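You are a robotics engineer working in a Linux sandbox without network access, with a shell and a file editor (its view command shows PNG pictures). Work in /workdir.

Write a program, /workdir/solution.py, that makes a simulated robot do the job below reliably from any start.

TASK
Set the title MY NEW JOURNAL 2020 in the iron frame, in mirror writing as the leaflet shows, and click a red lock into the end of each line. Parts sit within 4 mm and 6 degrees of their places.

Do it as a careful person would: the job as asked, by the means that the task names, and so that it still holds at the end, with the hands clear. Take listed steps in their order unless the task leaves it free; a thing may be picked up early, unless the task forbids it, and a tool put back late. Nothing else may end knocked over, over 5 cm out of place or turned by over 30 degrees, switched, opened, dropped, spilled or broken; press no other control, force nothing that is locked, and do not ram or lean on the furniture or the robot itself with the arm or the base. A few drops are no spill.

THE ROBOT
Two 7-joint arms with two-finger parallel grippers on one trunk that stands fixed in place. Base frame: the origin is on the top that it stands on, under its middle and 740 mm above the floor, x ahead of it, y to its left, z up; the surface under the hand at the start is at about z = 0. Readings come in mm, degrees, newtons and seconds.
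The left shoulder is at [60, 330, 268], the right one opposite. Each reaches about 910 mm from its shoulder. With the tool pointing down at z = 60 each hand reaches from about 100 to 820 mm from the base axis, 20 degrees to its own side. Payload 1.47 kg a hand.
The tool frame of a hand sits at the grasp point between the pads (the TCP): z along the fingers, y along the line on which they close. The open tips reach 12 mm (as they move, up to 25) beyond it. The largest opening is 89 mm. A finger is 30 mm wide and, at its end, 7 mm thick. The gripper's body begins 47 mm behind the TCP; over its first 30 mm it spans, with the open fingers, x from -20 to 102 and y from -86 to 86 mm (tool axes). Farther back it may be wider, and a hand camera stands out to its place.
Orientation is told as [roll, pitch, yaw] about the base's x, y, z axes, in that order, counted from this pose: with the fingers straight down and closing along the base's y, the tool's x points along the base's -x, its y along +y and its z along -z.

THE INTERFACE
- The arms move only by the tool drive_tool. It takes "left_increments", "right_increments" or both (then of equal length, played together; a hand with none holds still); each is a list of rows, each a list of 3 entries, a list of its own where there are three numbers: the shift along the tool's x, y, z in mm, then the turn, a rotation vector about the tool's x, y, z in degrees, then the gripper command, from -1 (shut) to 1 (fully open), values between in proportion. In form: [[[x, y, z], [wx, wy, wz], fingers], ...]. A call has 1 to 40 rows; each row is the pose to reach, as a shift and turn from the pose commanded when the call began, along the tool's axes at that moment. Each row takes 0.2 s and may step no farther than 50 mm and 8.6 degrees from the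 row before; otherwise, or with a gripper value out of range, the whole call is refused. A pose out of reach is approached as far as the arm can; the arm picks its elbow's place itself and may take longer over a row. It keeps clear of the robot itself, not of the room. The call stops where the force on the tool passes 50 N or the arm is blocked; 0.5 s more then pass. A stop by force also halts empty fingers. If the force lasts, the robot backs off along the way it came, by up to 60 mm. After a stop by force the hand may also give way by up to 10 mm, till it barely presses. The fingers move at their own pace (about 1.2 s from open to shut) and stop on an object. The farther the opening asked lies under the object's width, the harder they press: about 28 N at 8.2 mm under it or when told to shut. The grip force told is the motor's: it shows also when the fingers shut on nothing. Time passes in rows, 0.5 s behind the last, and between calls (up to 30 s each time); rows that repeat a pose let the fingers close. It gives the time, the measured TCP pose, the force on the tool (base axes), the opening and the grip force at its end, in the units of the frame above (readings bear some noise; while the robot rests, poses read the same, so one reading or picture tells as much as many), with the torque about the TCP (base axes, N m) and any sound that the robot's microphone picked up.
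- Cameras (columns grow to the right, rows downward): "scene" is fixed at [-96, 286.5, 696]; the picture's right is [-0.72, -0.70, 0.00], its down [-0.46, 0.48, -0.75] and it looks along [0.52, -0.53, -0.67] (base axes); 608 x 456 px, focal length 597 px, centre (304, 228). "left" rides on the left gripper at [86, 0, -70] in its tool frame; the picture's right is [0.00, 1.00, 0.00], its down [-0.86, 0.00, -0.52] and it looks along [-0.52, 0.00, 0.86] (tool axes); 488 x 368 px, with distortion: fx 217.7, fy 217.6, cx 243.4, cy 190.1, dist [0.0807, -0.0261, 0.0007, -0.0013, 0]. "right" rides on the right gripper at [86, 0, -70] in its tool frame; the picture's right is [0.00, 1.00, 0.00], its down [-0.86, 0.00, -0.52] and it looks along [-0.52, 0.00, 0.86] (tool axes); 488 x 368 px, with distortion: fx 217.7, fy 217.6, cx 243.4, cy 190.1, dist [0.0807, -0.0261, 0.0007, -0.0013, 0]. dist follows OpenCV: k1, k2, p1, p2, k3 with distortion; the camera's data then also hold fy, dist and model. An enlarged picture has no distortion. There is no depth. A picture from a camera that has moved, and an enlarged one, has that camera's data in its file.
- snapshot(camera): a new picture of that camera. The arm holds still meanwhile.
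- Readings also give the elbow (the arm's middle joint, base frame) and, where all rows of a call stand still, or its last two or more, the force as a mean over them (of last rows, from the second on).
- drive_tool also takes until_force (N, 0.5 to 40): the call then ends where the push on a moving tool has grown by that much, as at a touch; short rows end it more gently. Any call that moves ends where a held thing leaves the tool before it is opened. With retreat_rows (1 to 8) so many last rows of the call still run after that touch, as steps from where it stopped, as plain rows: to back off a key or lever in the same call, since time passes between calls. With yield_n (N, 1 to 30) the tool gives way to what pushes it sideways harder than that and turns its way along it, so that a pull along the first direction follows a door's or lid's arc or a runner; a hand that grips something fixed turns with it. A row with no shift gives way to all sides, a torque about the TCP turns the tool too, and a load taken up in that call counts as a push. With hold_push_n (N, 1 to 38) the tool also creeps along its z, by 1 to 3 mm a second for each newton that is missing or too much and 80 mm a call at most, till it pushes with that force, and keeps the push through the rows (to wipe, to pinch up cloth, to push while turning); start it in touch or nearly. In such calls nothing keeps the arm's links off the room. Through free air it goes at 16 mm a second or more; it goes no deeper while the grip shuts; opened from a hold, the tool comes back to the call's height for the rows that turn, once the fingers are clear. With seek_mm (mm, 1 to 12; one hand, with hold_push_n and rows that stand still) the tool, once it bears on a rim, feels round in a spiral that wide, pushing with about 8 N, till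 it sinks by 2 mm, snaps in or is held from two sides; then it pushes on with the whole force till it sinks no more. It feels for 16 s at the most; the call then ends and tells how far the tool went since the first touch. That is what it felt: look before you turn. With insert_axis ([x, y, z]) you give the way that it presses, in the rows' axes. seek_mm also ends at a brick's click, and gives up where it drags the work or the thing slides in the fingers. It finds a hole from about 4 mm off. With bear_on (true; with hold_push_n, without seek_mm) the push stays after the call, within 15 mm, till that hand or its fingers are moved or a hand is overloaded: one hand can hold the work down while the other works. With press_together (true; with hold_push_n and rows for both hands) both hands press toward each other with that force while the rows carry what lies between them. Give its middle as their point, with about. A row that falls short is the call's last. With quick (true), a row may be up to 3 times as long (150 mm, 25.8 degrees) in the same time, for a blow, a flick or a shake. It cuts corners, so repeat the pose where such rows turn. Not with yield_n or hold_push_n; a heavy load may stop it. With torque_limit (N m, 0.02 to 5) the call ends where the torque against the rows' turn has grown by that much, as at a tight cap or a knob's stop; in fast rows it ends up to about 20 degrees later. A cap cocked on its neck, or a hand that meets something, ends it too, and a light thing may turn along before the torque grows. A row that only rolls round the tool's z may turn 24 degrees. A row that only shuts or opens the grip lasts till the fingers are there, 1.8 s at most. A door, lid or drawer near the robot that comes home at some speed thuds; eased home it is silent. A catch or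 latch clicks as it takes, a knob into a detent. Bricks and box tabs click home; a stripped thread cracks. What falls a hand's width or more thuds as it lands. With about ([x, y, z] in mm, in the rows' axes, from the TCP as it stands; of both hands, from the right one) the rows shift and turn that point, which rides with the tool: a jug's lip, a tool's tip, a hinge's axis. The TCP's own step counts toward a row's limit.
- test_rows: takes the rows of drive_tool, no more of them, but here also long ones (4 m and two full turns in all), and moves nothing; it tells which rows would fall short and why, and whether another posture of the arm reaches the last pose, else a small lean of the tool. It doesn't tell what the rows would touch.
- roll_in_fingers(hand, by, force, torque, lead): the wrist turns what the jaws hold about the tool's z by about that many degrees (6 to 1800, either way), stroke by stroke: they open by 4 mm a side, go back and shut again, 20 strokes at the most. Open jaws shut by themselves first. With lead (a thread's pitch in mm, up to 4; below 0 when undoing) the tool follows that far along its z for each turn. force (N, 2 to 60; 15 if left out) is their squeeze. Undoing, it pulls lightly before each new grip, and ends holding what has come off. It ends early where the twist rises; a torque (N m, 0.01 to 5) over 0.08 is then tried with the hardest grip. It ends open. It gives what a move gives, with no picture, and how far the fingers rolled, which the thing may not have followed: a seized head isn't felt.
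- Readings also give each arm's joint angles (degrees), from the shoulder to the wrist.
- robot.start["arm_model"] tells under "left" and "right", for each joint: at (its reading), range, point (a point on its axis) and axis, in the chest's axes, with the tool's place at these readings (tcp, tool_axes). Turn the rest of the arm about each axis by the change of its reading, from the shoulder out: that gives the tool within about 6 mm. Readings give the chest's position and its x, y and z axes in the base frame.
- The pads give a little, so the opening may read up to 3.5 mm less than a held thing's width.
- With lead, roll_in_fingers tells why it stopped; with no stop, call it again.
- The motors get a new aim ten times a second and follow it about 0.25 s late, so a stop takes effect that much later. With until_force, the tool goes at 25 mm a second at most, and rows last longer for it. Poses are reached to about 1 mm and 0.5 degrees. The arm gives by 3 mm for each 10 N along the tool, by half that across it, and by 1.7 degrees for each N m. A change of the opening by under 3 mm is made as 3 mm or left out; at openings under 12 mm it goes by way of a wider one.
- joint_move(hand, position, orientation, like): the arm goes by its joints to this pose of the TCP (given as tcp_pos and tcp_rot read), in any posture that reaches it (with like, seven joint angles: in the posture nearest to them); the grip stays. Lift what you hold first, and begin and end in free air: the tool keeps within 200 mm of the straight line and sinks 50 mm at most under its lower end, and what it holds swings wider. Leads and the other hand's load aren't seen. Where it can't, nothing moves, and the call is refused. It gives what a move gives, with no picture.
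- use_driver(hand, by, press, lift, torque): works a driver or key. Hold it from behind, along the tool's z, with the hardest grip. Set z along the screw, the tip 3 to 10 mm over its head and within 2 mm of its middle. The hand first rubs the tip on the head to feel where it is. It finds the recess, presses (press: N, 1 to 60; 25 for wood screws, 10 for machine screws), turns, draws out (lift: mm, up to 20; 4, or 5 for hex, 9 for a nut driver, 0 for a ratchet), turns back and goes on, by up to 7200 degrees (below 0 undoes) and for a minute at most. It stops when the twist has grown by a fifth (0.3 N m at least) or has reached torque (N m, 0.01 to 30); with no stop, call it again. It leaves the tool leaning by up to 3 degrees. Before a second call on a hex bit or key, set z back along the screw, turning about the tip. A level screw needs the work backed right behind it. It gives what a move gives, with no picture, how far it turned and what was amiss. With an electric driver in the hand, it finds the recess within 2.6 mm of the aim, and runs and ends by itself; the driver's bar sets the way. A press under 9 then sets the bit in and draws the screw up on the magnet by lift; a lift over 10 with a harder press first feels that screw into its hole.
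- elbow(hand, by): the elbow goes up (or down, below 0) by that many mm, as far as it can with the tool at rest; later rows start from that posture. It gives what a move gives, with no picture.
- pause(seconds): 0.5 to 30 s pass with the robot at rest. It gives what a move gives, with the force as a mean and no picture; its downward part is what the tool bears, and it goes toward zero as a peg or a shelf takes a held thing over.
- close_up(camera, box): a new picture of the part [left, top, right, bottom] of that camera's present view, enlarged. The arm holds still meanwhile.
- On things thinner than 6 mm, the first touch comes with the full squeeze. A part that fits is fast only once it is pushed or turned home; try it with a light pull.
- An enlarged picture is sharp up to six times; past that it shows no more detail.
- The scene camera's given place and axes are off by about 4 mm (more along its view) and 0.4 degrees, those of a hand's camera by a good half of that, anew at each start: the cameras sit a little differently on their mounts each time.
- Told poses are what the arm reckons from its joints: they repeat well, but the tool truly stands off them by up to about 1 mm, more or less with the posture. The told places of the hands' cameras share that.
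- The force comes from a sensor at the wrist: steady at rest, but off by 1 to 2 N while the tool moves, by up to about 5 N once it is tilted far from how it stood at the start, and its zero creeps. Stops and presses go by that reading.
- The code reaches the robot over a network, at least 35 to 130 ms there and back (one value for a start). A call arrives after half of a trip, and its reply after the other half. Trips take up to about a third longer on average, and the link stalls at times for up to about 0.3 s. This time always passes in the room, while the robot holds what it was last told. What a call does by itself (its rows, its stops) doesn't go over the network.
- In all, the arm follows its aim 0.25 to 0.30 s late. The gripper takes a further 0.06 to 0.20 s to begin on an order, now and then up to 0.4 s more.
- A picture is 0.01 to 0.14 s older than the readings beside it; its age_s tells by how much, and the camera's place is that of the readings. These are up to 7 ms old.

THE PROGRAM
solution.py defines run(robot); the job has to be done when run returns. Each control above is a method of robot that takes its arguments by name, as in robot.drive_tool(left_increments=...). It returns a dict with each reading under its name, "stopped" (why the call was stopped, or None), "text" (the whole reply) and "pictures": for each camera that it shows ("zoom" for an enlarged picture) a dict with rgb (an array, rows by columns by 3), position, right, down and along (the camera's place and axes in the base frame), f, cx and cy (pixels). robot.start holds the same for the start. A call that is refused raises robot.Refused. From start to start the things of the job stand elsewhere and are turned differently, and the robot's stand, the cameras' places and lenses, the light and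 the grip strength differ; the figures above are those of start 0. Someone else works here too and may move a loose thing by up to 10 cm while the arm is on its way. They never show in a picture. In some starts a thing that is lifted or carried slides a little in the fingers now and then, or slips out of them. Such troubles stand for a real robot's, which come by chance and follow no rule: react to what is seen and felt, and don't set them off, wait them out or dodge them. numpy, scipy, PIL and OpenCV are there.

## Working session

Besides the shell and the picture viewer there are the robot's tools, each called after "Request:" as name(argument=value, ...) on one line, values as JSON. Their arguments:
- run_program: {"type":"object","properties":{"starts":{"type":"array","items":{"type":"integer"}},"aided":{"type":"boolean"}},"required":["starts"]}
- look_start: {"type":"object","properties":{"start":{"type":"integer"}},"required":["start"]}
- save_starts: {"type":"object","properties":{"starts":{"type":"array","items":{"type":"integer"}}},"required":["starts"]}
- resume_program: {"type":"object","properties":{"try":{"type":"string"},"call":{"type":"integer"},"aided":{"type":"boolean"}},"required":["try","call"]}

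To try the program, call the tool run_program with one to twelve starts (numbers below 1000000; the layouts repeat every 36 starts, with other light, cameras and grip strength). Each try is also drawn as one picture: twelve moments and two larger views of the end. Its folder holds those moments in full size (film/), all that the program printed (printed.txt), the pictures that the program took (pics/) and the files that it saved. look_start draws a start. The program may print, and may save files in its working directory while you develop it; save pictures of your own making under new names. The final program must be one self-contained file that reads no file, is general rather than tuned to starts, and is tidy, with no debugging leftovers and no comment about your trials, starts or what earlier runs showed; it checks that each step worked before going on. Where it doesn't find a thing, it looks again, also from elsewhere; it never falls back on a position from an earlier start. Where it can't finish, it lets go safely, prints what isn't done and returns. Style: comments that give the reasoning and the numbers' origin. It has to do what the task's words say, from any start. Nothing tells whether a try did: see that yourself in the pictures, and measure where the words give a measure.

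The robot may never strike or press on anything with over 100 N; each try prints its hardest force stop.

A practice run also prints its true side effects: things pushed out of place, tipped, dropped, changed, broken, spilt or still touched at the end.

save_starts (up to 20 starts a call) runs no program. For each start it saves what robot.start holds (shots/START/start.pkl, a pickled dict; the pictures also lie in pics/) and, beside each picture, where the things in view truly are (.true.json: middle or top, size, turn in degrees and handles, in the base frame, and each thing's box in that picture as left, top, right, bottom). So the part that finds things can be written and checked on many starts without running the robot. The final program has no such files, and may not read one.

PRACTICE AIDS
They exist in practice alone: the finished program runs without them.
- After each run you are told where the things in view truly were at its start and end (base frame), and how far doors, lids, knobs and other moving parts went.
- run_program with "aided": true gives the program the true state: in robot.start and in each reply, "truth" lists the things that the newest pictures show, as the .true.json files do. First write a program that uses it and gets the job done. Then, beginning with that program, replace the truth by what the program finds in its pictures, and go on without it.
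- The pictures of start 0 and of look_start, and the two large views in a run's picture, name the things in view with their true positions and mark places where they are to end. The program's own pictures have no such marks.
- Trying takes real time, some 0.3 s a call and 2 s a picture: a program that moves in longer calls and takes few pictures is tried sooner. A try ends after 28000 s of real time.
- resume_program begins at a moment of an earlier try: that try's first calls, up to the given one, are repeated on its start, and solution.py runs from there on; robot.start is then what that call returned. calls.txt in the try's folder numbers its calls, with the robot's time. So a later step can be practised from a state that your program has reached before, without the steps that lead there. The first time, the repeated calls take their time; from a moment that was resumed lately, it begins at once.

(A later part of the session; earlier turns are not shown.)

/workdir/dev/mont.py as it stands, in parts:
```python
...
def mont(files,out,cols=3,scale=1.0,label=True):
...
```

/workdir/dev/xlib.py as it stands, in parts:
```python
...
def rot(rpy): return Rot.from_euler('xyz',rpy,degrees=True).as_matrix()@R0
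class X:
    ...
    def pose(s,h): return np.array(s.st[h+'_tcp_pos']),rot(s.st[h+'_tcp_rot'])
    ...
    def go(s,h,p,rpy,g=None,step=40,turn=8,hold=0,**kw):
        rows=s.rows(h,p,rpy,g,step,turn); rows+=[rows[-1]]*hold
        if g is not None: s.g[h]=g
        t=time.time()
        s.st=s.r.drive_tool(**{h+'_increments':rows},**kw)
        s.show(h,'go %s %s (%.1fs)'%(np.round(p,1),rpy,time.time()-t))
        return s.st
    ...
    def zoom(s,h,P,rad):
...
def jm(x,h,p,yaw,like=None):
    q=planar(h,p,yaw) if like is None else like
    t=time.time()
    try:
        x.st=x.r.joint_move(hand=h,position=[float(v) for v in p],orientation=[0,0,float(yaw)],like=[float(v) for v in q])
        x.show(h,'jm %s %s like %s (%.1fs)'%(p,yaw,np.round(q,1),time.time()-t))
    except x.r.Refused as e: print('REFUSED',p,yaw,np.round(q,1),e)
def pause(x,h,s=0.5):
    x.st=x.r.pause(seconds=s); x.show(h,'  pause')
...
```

View /workdir/runs/005_start4/film.png

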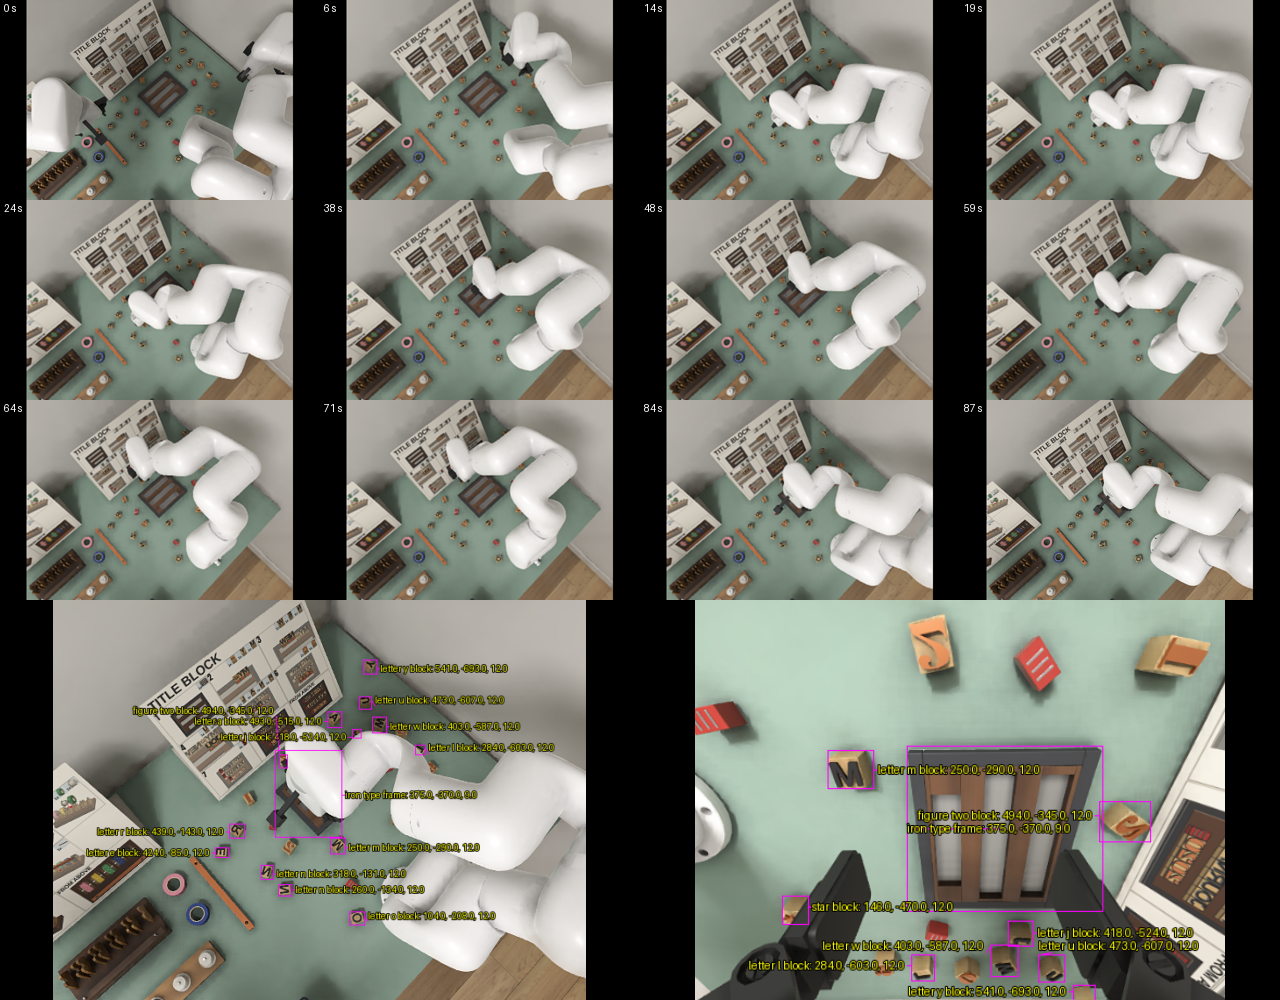

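```bash
cd /workdir; cat dev/xlib.py > solution.py; cat >> solution.py <<'EOF'
def run(robot):
    x=X(robot); h='right'
    jm(x,'left',[330,400,300],180)
    # frame views; camera stands 86 mm from the tcp
    for yaw,p in ((90,[375,-330,150]),(270,[375,-410,150]),(180,[340,-370,150]),(135,[360,-370,170]),(225,[360,-370,170])):
        jm(x,h,p,yaw); pause(x,h,1)
        x.zoom(h,[375,-370,17],100)
        for dx in (-38,38):
            for dy in (-50,50):
                x.zoom(h,[375+dx,-370+dy,17],50)
    jm(x,h,[375,-370,120],90); pause(x,h,1)
    x.go(h,[375,-370,70],[0,0,90],hold=2); pause(x,h)
    for d in ([.3,0,0],[.3,0,0],[.3,0,0],[.3,0,0],[-.3,0,0],[-.3,0,0],[-.3,0,0],[-.3,0,0],[0,.3,0],[0,.3,0],[0,.3,0],[0,-.3,0],[0,-.3,0],[0,-.3,0],[0,0,-3],[0,0,-3],[0,0,-3],[0,0,3]):
        p,Ra=x.pose(h)
        x.st=robot.drive_tool(right_increments=[[(Ra.T@d).tolist(),[0,0,0],1]]*2); print(d,x.st['right_tcp_pos'],x.st['right_tcp_rot'])
    for k in range(5):
        x.st=robot.pause(seconds=1); print('p',x.st['right_tcp_pos'],x.st['right_tcp_rot'])
    for k in range(5):
        x.st=robot.drive_tool(right_increments=[[[0,0,0],[0,0,0],1]]*2); print('z',x.st['right_tcp_pos'],x.st['right_tcp_rot'])
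EOF
```

```text
(no output)
```

Request:
run_program(starts=[4])

```text
start 4: the program ran to its end; ended at 64 s after 68 calls; force stops 0; side effects: none; picture: runs/006_start4/film.png
truly, at the start (base frame, mm): iron type frame middle [375.0, -370.0, 9.0], turned -90.0 degrees; letter m block middle [250.0, -290.0, 12.0], turned 2.0 degrees; letter y block middle [541.0, -693.0, 12.0], turned 106.0 degrees; star block middle [146.0, -470.0, 12.0], turned -14.0 degrees; letter n block middle [318.0, -131.0, 12.0], turned -150.0 degrees; letter e block middle [424.0, -85.0, 12.0], turned -45.0 degrees; letter w block middle [403.0, -587.0, 12.0], turned 116.0 degrees; letter j block middle [418.0, -524.0, 12.0], turned -99.0 degrees; letter o block middle [104.0, -208.0, 12.0], turned 153.0 degrees; letter u block middle [473.0, -607.0, 12.0], turned -31.0 degrees; letter r block middle [439.0, -143.0, 12.0], turned -74.0 degrees; letter n block middle [260.0, -134.0, 12.0], turned 145.0 degrees; letter a block middle [493.0, -515.0, 12.0], turned -176.0 degrees; letter l block middle [284.0, -603.0, 12.0], turned -77.0 degrees; figure two block middle [494.0, -345.0, 12.0], turned 56.0 degrees; figure nought block middle [199.0, -438.0, 12.0], turned -53.0 degrees
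truly, at the end (base frame, mm): iron type frame middle [375.0, -370.0, 9.0], turned -90.0 degrees; letter m block middle [250.0, -290.0, 12.0], turned 2.0 degrees; letter y block middle [541.0, -693.0, 12.0], turned 106.0 degrees; star block middle [146.0, -470.0, 12.0], turned -14.0 degrees; letter n block middle [318.0, -131.0, 12.0], turned -150.0 degrees; letter e block middle [424.0, -85.0, 12.0], turned -45.0 degrees; letter o block middle [104.0, -208.0, 12.0], turned 153.0 degrees; letter u block middle [473.0, -607.0, 12.0], turned -31.0 degrees; letter r block middle [439.0, -143.0, 12.0], turned -74.0 degrees; letter n block middle [260.0, -134.0, 12.0], turned 145.0 degrees; letter a block middle [493.0, -515.0, 12.0], turned -176.0 degrees; figure two block middle [494.0, -345.0, 12.0], turned 56.0 degrees; figure nought block middle [199.0, -438.0, 12.0], turned -53.0 degrees; figure two block middle [324.0, -205.0, 12.0], turned -168.0 degrees; red line lock middle [393.0, -217.0, 10.0], turned -138.0 degrees; red line lock middle [162.0, -251.0, 10.0], turned -79.0 degrees
, cx and cy of its own {'f': 971.7, 'cx': 172.0, 'cy': 179.3} 0.2s
zoom [130.  86. 258. 182.] 3.89 times; it has an f, cx and cy of its own {'f': 847.7, 'cx': 431.2, 'cy': 402.2} 0.2s
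zoom [250. 103. 373. 196.] 4.05 times; it has an f, cx and cy of its own {'f': 881.4, 'cx': -25.9, 'cy': 350.0} 0.3s
zoom [173.  20. 319. 130.] 3.39 times; it has an f, cx and cy of its own {'f': 738.9, 'cx': 234.5, 'cy': 565.2} 0.2s
jm [375, -370, 120] 90 like [ -7.2 -20.    0.  156.4   0.   43.6  82.8] (1.5s) t 29.4 [375.0, -370.7, 120.0] [0.0, -0.3, 90.0] F [0.2, 0.0, 0.3] T [-0.01, 0.03, 0.0] w 88.8 0.0 q [-8.5, -19.9, 1.0, 156.3, 0.9, 43.7, 81.8] stop None []
  pause t 31.0 [375.1, -370.8, 120.2] [0.0, -0.3, 90.1] F [-0.1, 0.1, 0.1] T [-0.02, 0.0, 0.0] w 88.8 0.0 q [-8.4, -20.0, 1.0, 156.3, 0.9, 43.7, 81.8] stop None []
go [ 375 -370   70] [0, 0, 90] (0.6s) t 32.4 [374.5, -369.3, 69.2] [0.1, 0.4, 90.1] F [0.3, -0.1, 0.2] T [0.01, 0.05, 0.0] w 88.8 0.0 q [-8.7, -11.3, 1.9, 159.3, 0.0, 32.0, 83.0] stop None []
  pause t 33.5 [374.6, -369.3, 69.4] [0.1, 0.4, 90.1] F [0.0, 0.0, 0.2] T [-0.01, 0.0, 0.0] w 88.8 0.1 q [-8.7, -11.3, 1.9, 159.3, 0.0, 32.1, 83.0] stop None []
[0.3, 0, 0] [374.6, -369.3, 69.3] [0.1, 0.4, 90.1]
[0.3, 0, 0] [376.1, -369.4, 69.3] [0.1, 0.4, 90.1]
[0.3, 0, 0] [376.0, -369.4, 69.3] [0.1, 0.4, 90.1]
[0.3, 0, 0] [376.0, -369.4, 69.3] [0.1, 0.4, 90.1]
[-0.3, 0, 0] [376.0, -369.4, 69.3] [0.1, 0.4, 90.1]
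[-0.3, 0, 0] [376.0, -369.4, 69.3] [0.1, 0.4, 90.1]
[-0.3, 0, 0] [376.0, -369.4, 69.3] [0.1, 0.4, 90.1]
[-0.3, 0, 0] [374.4, -369.5, 69.3] [0.1, 0.4, 90.1]
[0, 0.3, 0] [374.5, -369.5, 69.3] [0.1, 0.4, 90.1]
[0, 0.3, 0] [374.5, -369.5, 69.3] [0.1, 0.4, 90.1]
[0, 0.3, 0] [375.3, -368.6, 70.4] [0.1, 0.4, 90.1]
[0, -0.3, 0] [375.2, -368.6, 70.3] [0.1, 0.4, 90.1]
[0, -0.3, 0] [374.5, -369.5, 70.1] [0.1, 0.4, 90.1]
[0, -0.3, 0] [374.6, -369.5, 70.1] [0.1, 0.4, 90.1]
[0, 0, -3] [374.6, -369.5, 66.8] [0.1, 0.3, 90.1]
[0, 0, -3] [375.1, -369.5, 63.8] [0.1, 0.4, 90.1]
[0, 0, -3] [375.2, -369.3, 60.4] [0.1, 0.3, 90.1]
[0, 0, 3] [375.5, -369.4, 63.9] [0.1, 0.4, 90.1]
p [375.5, -369.4, 63.8] [0.1, 0.4, 90.1]
p [375.5, -369.4, 63.8] [0.1, 0.4, 90.1]
p [375.5, -369.4, 63.8] [0.1, 0.4, 90.1]
p [375.5, -369.4, 63.8] [0.1, 0.4, 90.1]
p [375.5, -369.4, 63.8] [0.1, 0.4, 90.1]
z [375.5, -369.4, 63.8] [0.1, 0.4, 90.1]
z [375.5, -369.4, 63.8] [0.1, 0.4, 90.1]
z [375.5, -369.4, 63.8] [0.1, 0.4, 90.1]
z [375.5, -369.4, 63.8] [0.1, 0.4, 90.1]
z [375.5, -369.4, 63.8] [0.1, 0.4, 90.1]
```

```bash
cd /workdir; cat > dev/cam.py <<'EOF'
import numpy as np, cv2, json
def load(path):
    j=json.load(open(path[:-4]+'.json')); p={k:(np.array(v) if isinstance(v,list) else v) for k,v in j.items()}
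    p['rgb']=cv2.imread(path)[:,:,::-1].copy(); return p
def proj(p,P):
    v=(np.asarray(P,float)-p['position'])@np.array([p['right'],p['down'],p['along']]).T
    x=v[...,0]/v[...,2]; y=v[...,1]/v[...,2]
    if 'dist' in p:
        k1,k2,p1,p2,k3=p['dist']; r=x*x+y*y; s=1+k1*r+k2*r*r
        x,y=x*s+2*p1*x*y+p2*(r+2*x*x),y*s+p1*(r+2*y*y)+2*p2*x*y
    return np.stack([p['f']*x+p['cx'],p.get('fy',p['f'])*y+p['cy']],-1)
def rect(p,c,yaw,half,z,res,off=-0.5):
    # picture: right = local x, up = local y
    u=np.arange(-half[0],half[0],res)+res/2; v=-(np.arange(-half[1],half[1],res)+res/2)
    U,V=np.meshgrid(u,v); a=np.radians(yaw)
    P=np.stack([c[0]+U*np.cos(a)-V*np.sin(a),c[1]+U*np.sin(a)+V*np.cos(a),np.full_like(U,z)],-1)
    m=(proj(p,P)+off).astype(np.float32)
    return cv2.remap(p['rgb'],m[...,0],m[...,1],cv2.INTER_CUBIC)
EOF
python3 - <<'EOF'
import sys; sys.path.insert(0,'dev')
from cam import *; from mont import mont
import glob
fs=sorted(glob.glob('runs/006_start4/pics/*zoom.png'))
ims=[rect(load(f),[375,-370],-90,[105,85],17,0.25)[:,:,::-1] for f in fs[0:15:5]+fs[1:2]]
mont(ims,'v/a.png',2)
EOF
```

```text
(no output)
```

View /workdir/v/a.png

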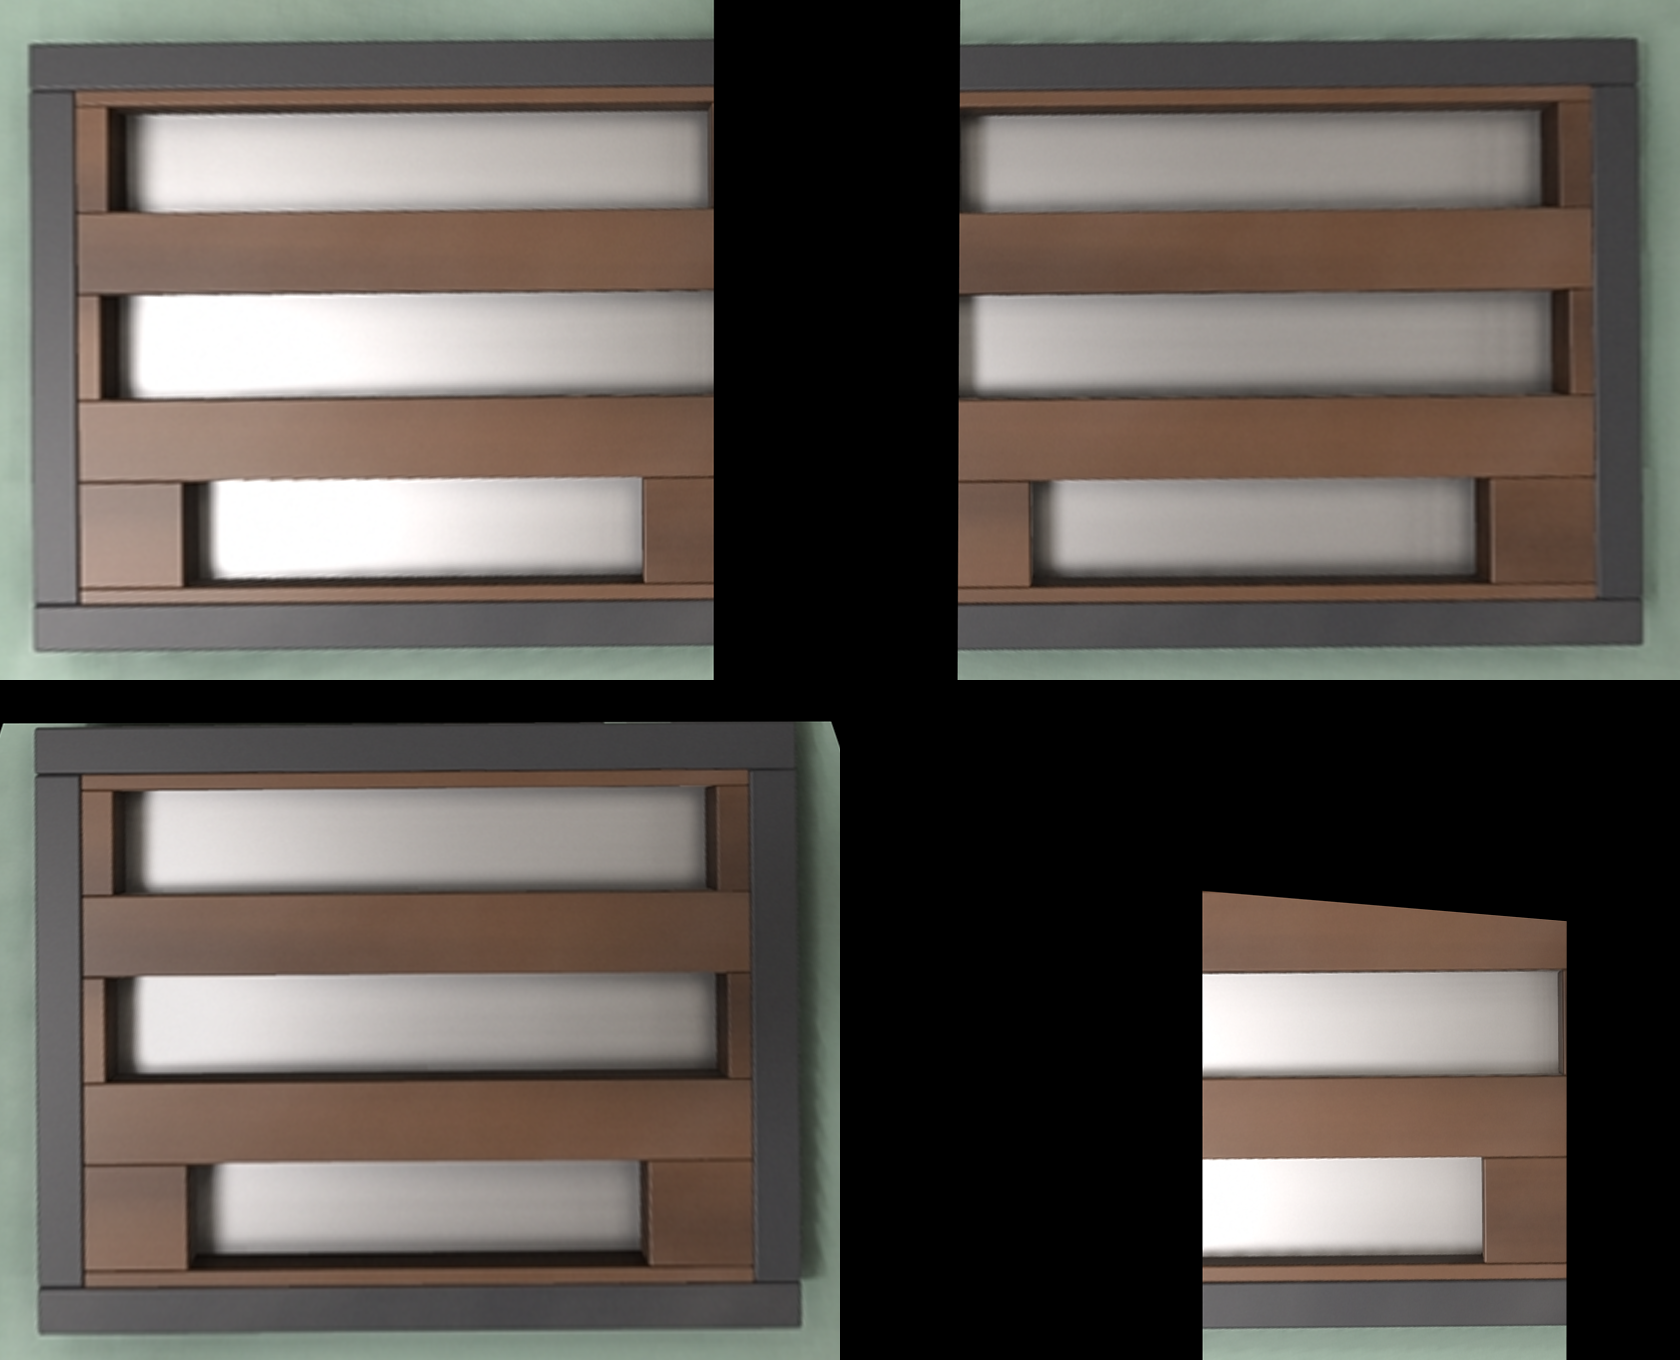

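```bash
cd /workdir; cat dev/xlib.py > solution.py; cat >> solution.py <<'EOF'
def run(robot):
    x=X(robot); h='right'
    jm(x,'left',[330,400,300],180)
    jm(x,h,[375,-370,90],90); pause(x,h,1)
    c=np.array([375,-370,90.])
    Ra=rot([0,0,90])
    def step(d,n=1,**kw):
        nonlocal c
        d=np.array(d,float); c=c+d
        x.st=robot.drive_tool(right_increments=[[(Ra.T@d*k/n).tolist(),[0,0,0],1] for k in range(1,n+1)],**kw)
        print(d,n,np.round(c,2),'err',np.round(np.array(x.st['right_tcp_pos'])-c,1),x.st['right_tcp_rot'],x.st['right_joint angles'])
    for k in range(16): step([.2,0,0])
    for k in range(12): step([-.2,0,0])
    for k in range(12): step([0,.2,0])
    print('down in various ways')
    for k in range(4):
        step([0,0,-10],1); step([0,0,10],1)
    for k in range(3):
        step([0,0,-10],10); step([0,0,10],10)
    for k in range(8): step([0,0,-1.5],1)
    for k in range(3):
        step([0,0,10],1); step([0,0,-10],10,until_force=3)
EOF
```

```text
(no output)
```

Request:
run_program(starts=[4])

```text
start 4: the program ran to its end; ended at 78 s after 71 calls; force stops 0; side effects: none; picture: runs/007_start4/film.png
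truly, at the start (base frame, mm): iron type frame middle [375.0, -370.0, 9.0], turned -90.0 degrees; letter m block middle [250.0, -290.0, 12.0], turned 2.0 degrees; letter y block middle [541.0, -693.0, 12.0], turned 106.0 degrees; star block middle [146.0, -470.0, 12.0], turned -14.0 degrees; letter n block middle [318.0, -131.0, 12.0], turned -150.0 degrees; letter e block middle [424.0, -85.0, 12.0], turned -45.0 degrees; letter w block middle [403.0, -587.0, 12.0], turned 116.0 degrees; letter j block middle [418.0, -524.0, 12.0], turned -99.0 degrees; letter o block middle [104.0, -208.0, 12.0], turned 153.0 degrees; letter u block middle [473.0, -607.0, 12.0], turned -31.0 degrees; letter r block middle [439.0, -143.0, 12.0], turned -74.0 degrees; letter n block middle [260.0, -134.0, 12.0], turned 145.0 degrees; letter a block middle [493.0, -515.0, 12.0], turned -176.0 degrees; letter l block middle [284.0, -603.0, 12.0], turned -77.0 degrees; figure two block middle [494.0, -345.0, 12.0], turned 56.0 degrees; figure nought block middle [199.0, -438.0, 12.0], turned -53.0 degrees
truly, at the end (base frame, mm): iron type frame middle [375.0, -370.0, 9.0], turned -90.0 degrees; letter m block middle [250.0, -290.0, 12.0], turned 2.0 degrees; letter y block middle [541.0, -693.0, 12.0], turned 106.0 degrees; star block middle [146.0, -470.0, 12.0], turned -14.0 degrees; letter n block middle [318.0, -131.0, 12.0], turned -150.0 degrees; letter e block middle [424.0, -85.0, 12.0], turned -45.0 degrees; letter o block middle [104.0, -208.0, 12.0], turned 153.0 degrees; letter u block middle [473.0, -607.0, 12.0], turned -31.0 degrees; letter r block middle [439.0, -143.0, 12.0], turned -74.0 degrees; letter n block middle [260.0, -134.0, 12.0], turned 145.0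 degrees; letter a block middle [493.0, -515.0, 12.0], turned -176.0 degrees; figure two block middle [494.0, -345.0, 12.0], turned 56.0 degrees; figure nought block middle [199.0, -438.0, 12.0], turned -53.0 degrees; figure two block middle [324.0, -205.0, 12.0], turned -168.0 degrees; red line lock middle [393.0, -217.0, 10.0], turned -138.0 degrees; red line lock middle [162.0, -251.0, 10.0], turned -79.0 degrees
8.2, -15.1, 1.5, 158.3, 1.0, 36.9, 82.3]
[  0.   0. -10.] 10 [ 375.8 -367.6   80. ] err [0.5 0.  0.3] [0.1, -0.2, 90.0] [-8.3, -13.1, 1.5, 158.5, 1.0, 34.7, 82.3]
[ 0.  0. 10.] 10 [ 375.8 -367.6   90. ] err [0.  0.1 0.3] [0.0, -0.2, 90.0] [-8.3, -15.0, 1.5, 158.2, 1.0, 36.9, 82.3]
[  0.   0. -10.] 10 [ 375.8 -367.6   80. ] err [ 0.3  0.1 -0.8] [0.1, -0.2, 90.1] [-8.3, -12.9, 1.5, 158.6, 1.0, 34.5, 82.3]
[ 0.  0. 10.] 10 [ 375.8 -367.6   90. ] err [-0.1  0.3  0.5] [0.0, -0.2, 90.0] [-8.3, -15.1, 1.6, 158.2, 1.0, 37.0, 82.3]
[  0.   0. -10.] 10 [ 375.8 -367.6   80. ] err [ 0.1  0.  -0.3] [0.1, -0.2, 90.0] [-8.4, -13.1, 1.6, 158.6, 1.0, 34.5, 82.3]
[ 0.  0. 10.] 10 [ 375.8 -367.6   90. ] err [-0.2 -0.2 -0.3] [0.0, -0.2, 90.0] [-8.4, -15.0, 1.6, 158.2, 1.0, 36.9, 82.3]
[ 0.   0.  -1.5] 1 [ 375.8 -367.6   88.5] err [-0.3  0.  -0.2] [0.1, -0.2, 90.0] [-8.4, -14.7, 1.6, 158.2, 1.0, 36.6, 82.3]
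[ 0.   0.  -1.5] 1 [ 375.8 -367.6   87. ] err [-0.1  0.2  0.3] [0.1, -0.2, 90.0] [-8.4, -14.5, 1.6, 158.3, 1.0, 36.3, 82.3]
[ 0.   0.  -1.5] 1 [ 375.8 -367.6   85.5] err [ 0.2  0.  -0.3] [0.1, -0.2, 90.0] [-8.4, -14.1, 1.6, 158.4, 1.0, 35.8, 82.3]
[ 0.   0.  -1.5] 1 [ 375.8 -367.6   84. ] err [0.3 0.  0. ] [0.1, -0.2, 90.0] [-8.4, -13.9, 1.6, 158.4, 1.0, 35.6, 82.3]
[ 0.   0.  -1.5] 1 [ 375.8 -367.6   82.5] err [ 0.1 -0.1  0.4] [0.1, -0.2, 90.0] [-8.4, -13.7, 1.6, 158.5, 1.0, 35.3, 82.3]
[ 0.   0.  -1.5] 1 [ 375.8 -367.6   81. ] err [-0.2  0.  -0.1] [0.1, -0.2, 90.1] [-8.4, -13.3, 1.6, 158.6, 1.0, 34.8, 82.3]
[ 0.   0.  -1.5] 1 [ 375.8 -367.6   79.5] err [-0.2  0.1  0.4] [0.1, -0.2, 90.0] [-8.4, -13.1, 1.6, 158.6, 1.0, 34.6, 82.3]
[ 0.   0.  -1.5] 1 [ 375.8 -367.6   78. ] err [ 0.4  0.1 -0.6] [0.1, -0.2, 90.0] [-8.4, -12.6, 1.6, 158.7, 1.0, 34.0, 82.3]
[ 0.  0. 10.] 1 [ 375.8 -367.6   88. ] err [-0.5  0.   0.4] [0.1, -0.2, 90.0] [-8.4, -14.8, 1.6, 158.3, 1.1, 36.6, 82.3]
[  0.   0. -10.] 10 [ 375.8 -367.6   78. ] err [ 0.4  0.1 -0.1] [0.1, -0.2, 90.1] [-8.4, -12.7, 1.7, 158.7, 1.1, 34.1, 82.3]
[ 0.  0. 10.] 1 [ 375.8 -367.6   88. ] err [-0.6  0.  -0.2] [0.0, -0.2, 90.0] [-8.4, -14.7, 1.7, 158.3, 1.1, 36.4, 82.3]
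[  0.   0. -10.] 10 [ 375.8 -367.6   78. ] err [-0.5 -0.2  0.4] [0.1, -0.2, 90.1] [-8.5, -12.9, 1.7, 158.7, 1.1, 34.3, 82.2]
[ 0.  0. 10.] 1 [ 375.8 -367.6   88. ] err [-0.8  0.4 -0.5] [0.1, -0.2, 90.0] [-8.5, -14.7, 1.7, 158.4, 1.1, 36.4, 82.3]
[  0.   0. -10.] 10 [ 375.8 -367.6   78. ] err [0.3 0.1 0.3] [0.1, -0.2, 90.1] [-8.5, -12.7, 1.8, 158.6, 1.1, 34.2, 82.2]
```

```bash
cd /workdir; cut -c1-150 $(ls -d runs/* | tail -1)/printed.txt | tail -n +3
```

```text
  pause t 6.7 [374.9, -369.7, 89.8] [0.1, -0.2, 90.0] F [-0.1, -0.2, 0.2] T [0.03, -0.01, 0.0] w 88.8 0.1 q [-8.2, -15.0, 1.0, 158.2, 0.8, 36.9, 82.1]
[0.2 0.  0. ] 1 [ 375.2 -370.    90. ] err [-0.3  0.3 -0.2] [0.1, -0.2, 90.0] [-8.2, -15.0, 1.0, 158.2, 0.8, 36.9, 82.1]
[0.2 0.  0. ] 1 [ 375.4 -370.    90. ] err [-0.5  0.3 -0.2] [0.1, -0.2, 90.0] [-8.2, -15.0, 1.0, 158.2, 0.8, 36.9, 82.1]
[0.2 0.  0. ] 1 [ 375.6 -370.    90. ] err [ 0.  -0.4  0. ] [0.1, -0.2, 90.0] [-8.3, -14.9, 1.0, 158.1, 0.8, 36.9, 82.0]
[0.2 0.  0. ] 1 [ 375.8 -370.    90. ] err [-0.1 -0.4  0.1] [0.1, -0.2, 90.0] [-8.3, -14.9, 1.0, 158.1, 0.8, 36.9, 82.0]
[0.2 0.  0. ] 1 [ 376. -370.   90.] err [-0.3 -0.4  0.1] [0.1, -0.2, 90.0] [-8.3, -14.9, 1.0, 158.1, 0.8, 36.9, 82.0]
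[0.2 0.  0. ] 1 [ 376.2 -370.    90. ] err [-0.5 -0.4  0.1] [0.1, -0.2, 90.0] [-8.3, -14.9, 1.0, 158.1, 0.8, 36.9, 82.0]
[0.2 0.  0. ] 1 [ 376.4 -370.    90. ] err [ 0.1  0.3 -0.1] [0.1, -0.2, 90.1] [-8.2, -14.7, 1.1, 158.0, 0.8, 36.9, 82.1]
[0.2 0.  0. ] 1 [ 376.6 -370.    90. ] err [-0.1  0.2 -0.1] [0.1, -0.2, 90.0] [-8.2, -14.7, 1.1, 158.0, 0.8, 36.9, 82.1]
[0.2 0.  0. ] 1 [ 376.8 -370.    90. ] err [-0.3  0.2 -0.1] [0.1, -0.2, 90.0] [-8.2, -14.7, 1.1, 158.0, 0.8, 36.9, 82.1]
[0.2 0.  0. ] 1 [ 377. -370.   90.] err [ 0.1 -0.4 -0.2] [0.1, -0.2, 90.0] [-8.3, -14.6, 1.0, 157.8, 0.8, 36.8, 82.0]
[0.2 0.  0. ] 1 [ 377.2 -370.    90. ] err [-0.1 -0.4 -0.2] [0.1, -0.2, 90.0] [-8.3, -14.6, 1.0, 157.8, 0.8, 36.8, 82.0]
[0.2 0.  0. ] 1 [ 377.4 -370.    90. ] err [-0.3 -0.4 -0.2] [0.1, -0.2, 90.0] [-8.3, -14.6, 1.0, 157.8, 0.8, 36.8, 82.0]
[0.2 0.  0. ] 1 [ 377.6 -370.    90. ] err [-0.5 -0.4 -0.2] [0.1, -0.2, 90.0] [-8.3, -14.6, 1.0, 157.8, 0.8, 36.8, 82.0]
[0.2 0.  0. ] 1 [ 377.8 -370.    90. ] err [ 0.   0.5 -0.4] [0.1, -0.2, 90.1] [-8.2, -14.4, 1.1, 157.7, 0.8, 36.8, 82.1]
[0.2 0.  0. ] 1 [ 378. -370.   90.] err [-0.3  0.4 -0.4] [0.1, -0.2, 90.0] [-8.2, -14.4, 1.1, 157.7, 0.8, 36.8, 82.1]
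[0.2 0.  0. ] 1 [ 378.2 -370.    90. ] err [-0.4  0.4 -0.4] [0.1, -0.2, 90.0] [-8.2, -14.4, 1.1, 157.7, 0.8, 36.8, 82.1]
[-0.2  0.   0. ] 1 [ 378. -370.   90.] err [-0.3  0.4 -0.4] [0.1, -0.2, 90.0] [-8.2, -14.4, 1.1, 157.7, 0.8, 36.8, 82.1]
[-0.2  0.   0. ] 1 [ 377.8 -370.    90. ] err [-0.1  0.4 -0.4] [0.1, -0.2, 90.0] [-8.2, -14.4, 1.1, 157.7, 0.8, 36.8, 82.1]
[-0.2  0.   0. ] 1 [ 377.6 -370.    90. ] err [ 0.1  0.4 -0.4] [0.1, -0.2, 90.0] [-8.2, -14.4, 1.1, 157.7, 0.8, 36.8, 82.1]
[-0.2  0.   0. ] 1 [ 377.4 -370.    90. ] err [ 0.3  0.4 -0.4] [0.1, -0.2, 90.0] [-8.2, -14.4, 1.1, 157.7, 0.8, 36.8, 82.1]
[-0.2  0.   0. ] 1 [ 377.2 -370.    90. ] err [-0.2 -0.4 -0.4] [0.1, -0.2, 90.0] [-8.3, -14.6, 1.0, 157.8, 0.8, 36.8, 82.0]
[-0.2  0.   0. ] 1 [ 377. -370.   90.] err [ 0.1 -0.3 -0.4] [0.1, -0.2, 90.0] [-8.3, -14.6, 1.0, 157.8, 0.8, 36.8, 82.0]
[-0.2  0.   0. ] 1 [ 376.8 -370.    90. ] err [ 0.2 -0.3 -0.4] [0.1, -0.2, 90.0] [-8.3, -14.6, 1.0, 157.8, 0.8, 36.8, 82.0]
[-0.2  0.   0. ] 1 [ 376.6 -370.    90. ] err [ 0.4 -0.3 -0.4] [0.1, -0.2, 90.0] [-8.3, -14.6, 1.0, 157.8, 0.8, 36.8, 82.0]
[-0.2  0.   0. ] 1 [ 376.4 -370.    90. ] err [-0.1  0.3 -0.5] [0.1, -0.2, 90.1] [-8.2, -14.7, 1.1, 158.0, 0.8, 36.8, 82.1]
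[-0.2  0.   0. ] 1 [ 376.2 -370.    90. ] err [ 0.1  0.3 -0.5] [0.1, -0.2, 90.0] [-8.2, -14.7, 1.1, 158.0, 0.8, 36.8, 82.1]
[-0.2  0.   0. ] 1 [ 376. -370.   90.] err [ 0.3  0.3 -0.5] [0.1, -0.2, 90.0] [-8.2, -14.7, 1.1, 158.0, 0.8, 36.8, 82.1]
[-0.2  0.   0. ] 1 [ 375.8 -370.    90. ] err [-0.2 -0.3 -0.3] [0.1, -0.2, 90.0] [-8.3, -14.8, 1.0, 158.1, 0.8, 36.8, 82.0]
[0.  0.2 0. ] 1 [ 375.8 -369.8   90. ] err [-0.2 -0.5 -0.3] [0.1, -0.2, 90.0] [-8.3, -14.8, 1.0, 158.1, 0.8, 36.8, 82.0]
[0.  0.2 0. ] 1 [ 375.8 -369.6   90. ] err [-0.2 -0.7 -0.3] [0.1, -0.2, 90.0] [-8.3, -14.8, 1.0, 158.1, 0.8, 36.8, 82.0]
[0.  0.2 0. ] 1 [ 375.8 -369.4   90. ] err [ 0.7 -0.1 -0.4] [0.1, -0.2, 90.1] [-8.2, -14.7, 1.1, 158.0, 0.8, 36.8, 82.1]
[0.  0.2 0. ] 1 [ 375.8 -369.2   90. ] err [ 0.   0.6 -0.6] [0.1, -0.2, 90.0] [-8.2, -14.9, 1.1, 158.1, 0.9, 36.8, 82.2]
[0.  0.2 0. ] 1 [ 375.8 -369.    90. ] err [ 0.   0.4 -0.6] [0.1, -0.2, 90.0] [-8.2, -14.9, 1.1, 158.2, 0.9, 36.8, 82.2]
[0.  0.2 0. ] 1 [ 375.8 -368.8   90. ] err [-0.1  0.2 -0.6] [0.1, -0.2, 90.0] [-8.2, -14.9, 1.1, 158.2, 0.9, 36.8, 82.2]
[0.  0.2 0. ] 1 [ 375.8 -368.6   90. ] err [ 0.   0.  -0.6] [0.1, -0.2, 90.0] [-8.2, -14.9, 1.1, 158.1, 0.9, 36.8, 82.2]
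[0.  0.2 0. ] 1 [ 375.8 -368.4   90. ] err [ 0.  -0.2 -0.6] [0.1, -0.2, 90.0] [-8.2, -14.9, 1.1, 158.1, 0.9, 36.8, 82.2]
[0.  0.2 0. ] 1 [ 375.8 -368.2   90. ] err [ 0.  -0.4 -0.6] [0.1, -0.2, 90.0] [-8.2, -14.9, 1.1, 158.1, 0.9, 36.8, 82.2]
[0.  0.2 0. ] 1 [ 375.8 -368.    90. ] err [ 0.6 -0.1  0.6] [0.1, -0.2, 90.1] [-8.1, -14.9, 1.2, 158.0, 0.9, 37.0, 82.3]
[0.  0.2 0. ] 1 [ 375.8 -367.8   90. ] err [ 0.2 -0.2  0.6] [0.1, -0.2, 90.0] [-8.1, -15.0, 1.2, 158.1, 0.9, 37.0, 82.3]
[0.  0.2 0. ] 1 [ 375.8 -367.6   90. ] err [-0.5  0.1  0.3] [0.1, -0.2, 90.0] [-8.1, -15.1, 1.3, 158.1, 0.9, 37.0, 82.4]
down in various ways
[  0.   0. -10.] 1 [ 375.8 -367.6   80. ] err [-0.1  0.1  0.3] [0.1, -0.2, 90.0] [-8.1, -13.2, 1.3, 158.6, 0.9, 34.7, 82.4]
[ 0.  0. 10.] 1 [ 375.8 -367.6   90. ] err [-0.5  0.1  0. ] [0.0, -0.2, 90.0] [-8.1, -15.1, 1.3, 158.3, 0.9, 36.9, 82.4]
[  0.   0. -10.] 1 [ 375.8 -367.6   80. ] err [-0.2  0.2  0. ] [0.1, -0.2, 90.0] [-8.1, -13.1, 1.4, 158.6, 1.0, 34.7, 82.4]
[ 0.  0. 10.] 1 [ 375.8 -367.6   90. ] err [-0.6  0.2  0. ] [0.0, -0.2, 90.0] [-8.2, -15.1, 1.4, 158.3, 1.0, 36.9, 82.4]
[  0.   0. -10.] 1 [ 375.8 -367.6   80. ] err [0.  0.  0.1] [0.1, -0.2, 90.0] [-8.2, -13.1, 1.4, 158.6, 1.0, 34.7, 82.3]
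[ 0.  0. 10.] 1 [ 375.8 -367.6   90. ] err [-0.5  0.4  0.1] [0.0, -0.2, 90.0] [-8.2, -15.1, 1.4, 158.3, 1.0, 36.9, 82.3]
[  0.   0. -10.] 1 [ 375.8 -367.6   80. ] err [-0.3  0.1  0.1] [0.1, -0.2, 90.0] [-8.2, -13.2, 1.5, 158.6, 1.0, 34.7, 82.3]
[ 0.  0. 10.] 1 [ 375.8 -367.6   90. ] err [-0.7  0.3 -0.2] [0.0, -0.2, 90.0] [-8.2, -15.1, 1.5, 158.3, 1.0, 36.9, 82.3]
[  0.   0. -10.] 10 [ 375.8 -367.6   80. ] err [0.5 0.  0.3] [0.1, -0.2, 90.0] [-8.3, -13.1, 1.5, 158.5, 1.0, 34.7, 82.3]
[ 0.  0. 10.] 10 [ 375.8 -367.6   90. ] err [0.  0.1 0.3] [0.0, -0.2, 90.0] [-8.3, -15.0, 1.5, 158.2, 1.0, 36.9, 82.3]
[  0.   0. -10.] 10 [ 375.8 -367.6   80. ] err [ 0.3  0.1 -0.8] [0.1, -0.2, 90.1] [-8.3, -12.9, 1.5, 158.6, 1.0, 34.5, 82.3]
[ 0.  0. 10.] 10 [ 375.8 -367.6   90. ] err [-0.1  0.3  0.5] [0.0, -0.2, 90.0] [-8.3, -15.1, 1.6, 158.2, 1.0, 37.0, 82.3]
[  0.   0. -10.] 10 [ 375.8 -367.6   80. ] err [ 0.1  0.  -0.3] [0.1, -0.2, 90.0] [-8.4, -13.1, 1.6, 158.6, 1.0, 34.5, 82.3]
[ 0.  0. 10.] 10 [ 375.8 -367.6   90. ] err [-0.2 -0.2 -0.3] [0.0, -0.2, 90.0] [-8.4, -15.0, 1.6, 158.2, 1.0, 36.9, 82.3]
[ 0.   0.  -1.5] 1 [ 375.8 -367.6   88.5] err [-0.3  0.  -0.2] [0.1, -0.2, 90.0] [-8.4, -14.7, 1.6, 158.2, 1.0, 36.6, 82.3]
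[ 0.   0.  -1.5] 1 [ 375.8 -367.6   87. ] err [-0.1  0.2  0.3] [0.1, -0.2, 90.0] [-8.4, -14.5, 1.6, 158.3, 1.0, 36.3, 82.3]
[ 0.   0.  -1.5] 1 [ 375.8 -367.6   85.5] err [ 0.2  0.  -0.3] [0.1, -0.2, 90.0] [-8.4, -14.1, 1.6, 158.4, 1.0, 35.8, 82.3]
[ 0.   0.  -1.5] 1 [ 375.8 -367.6   84. ] err [0.3 0.  0. ] [0.1, -0.2, 90.0] [-8.4, -13.9, 1.6, 158.4, 1.0, 35.6, 82.3]
[ 0.   0.  -1.5] 1 [ 375.8 -367.6   82.5] err [ 0.1 -0.1  0.4] [0.1, -0.2, 90.0] [-8.4, -13.7, 1.6, 158.5, 1.0, 35.3, 82.3]
[ 0.   0.  -1.5] 1 [ 375.8 -367.6   81. ] err [-0.2  0.  -0.1] [0.1, -0.2, 90.1] [-8.4, -13.3, 1.6, 158.6, 1.0, 34.8, 82.3]
[ 0.   0.  -1.5] 1 [ 375.8 -367.6   79.5] err [-0.2  0.1  0.4] [0.1, -0.2, 90.0] [-8.4, -13.1, 1.6, 158.6, 1.0, 34.6, 82.3]
[ 0.   0.  -1.5] 1 [ 375.8 -367.6   78. ] err [ 0.4  0.1 -0.6] [0.1, -0.2, 90.0] [-8.4, -12.6, 1.6, 158.7, 1.0, 34.0, 82.3]
[ 0.  0. 10.] 1 [ 375.8 -367.6   88. ] err [-0.5  0.   0.4] [0.1, -0.2, 90.0] [-8.4, -14.8, 1.6, 158.3, 1.1, 36.6, 82.3]
[  0.   0. -10.] 10 [ 375.8 -367.6   78. ] err [ 0.4  0.1 -0.1] [0.1, -0.2, 90.1] [-8.4, -12.7, 1.7, 158.7, 1.1, 34.1, 82.3]
[ 0.  0. 10.] 1 [ 375.8 -367.6   88. ] err [-0.6  0.  -0.2] [0.0, -0.2, 90.0] [-8.4, -14.7, 1.7, 158.3, 1.1, 36.4, 82.3]
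[  0.   0. -10.] 10 [ 375.8 -367.6   78. ] err [-0.5 -0.2  0.4] [0.1, -0.2, 90.1] [-8.5, -12.9, 1.7, 158.7, 1.1, 34.3, 82.2]
[ 0.  0. 10.] 1 [ 375.8 -367.6   88. ] err [-0.8  0.4 -0.5] [0.1, -0.2, 90.0] [-8.5, -14.7, 1.7, 158.4, 1.1, 36.4, 82.3]
[  0.   0. -10.] 10 [ 375.8 -367.6   78. ] err [0.3 0.1 0.3] [0.1, -0.2, 90.1] [-8.5, -12.7, 1.8, 158.6, 1.1, 34.2, 82.2]
```

```bash
cd /workdir; grep -h -o "stop stopped.*" runs/005_start4/printed.txt | sed -n '1,3p'; python3 - <<'EOF'
import sys; sys.path.insert(0,'dev')
from cam import *
p=load('shots/4/pics/000_scene.png')
im=rect(p,[350,-370],-90,[450,350],20,0.6)[:,:,::-1].copy()
for x in range(0,701,100):
    v=int((700-x)/0.6); cv2.line(im,(0,v),(1500,v),(255,255,0),1); cv2.putText(im,str(x),(2,v-3),0,0.5,(0,0,255),1)
for y in range(-800,81,100):
    u=int((80-y)/0.6); cv2.line(im,(u,0),(u,1200),(255,255,0),1); cv2.putText(im,str(y),(u+2,14),0,0.5,(0,0,255),1)
cv2.imwrite('v/a.png',im)
EOF
```

```text
stop stopped in row 1 (right hand): the force on the tool passed its limit at 50 N (the readings are from after the stop); the commanded pose is now the measured one []
stop stopped in row 4 (right hand): the force on the tool changed by as much as was asked; the commanded pose now lies on the row's line, as far along as the tool got []
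stop stopped in row 1 (right hand): the force on the tool passed its limit at 62 N (the readings are from after the stop); the commanded pose is now the measured one []
```

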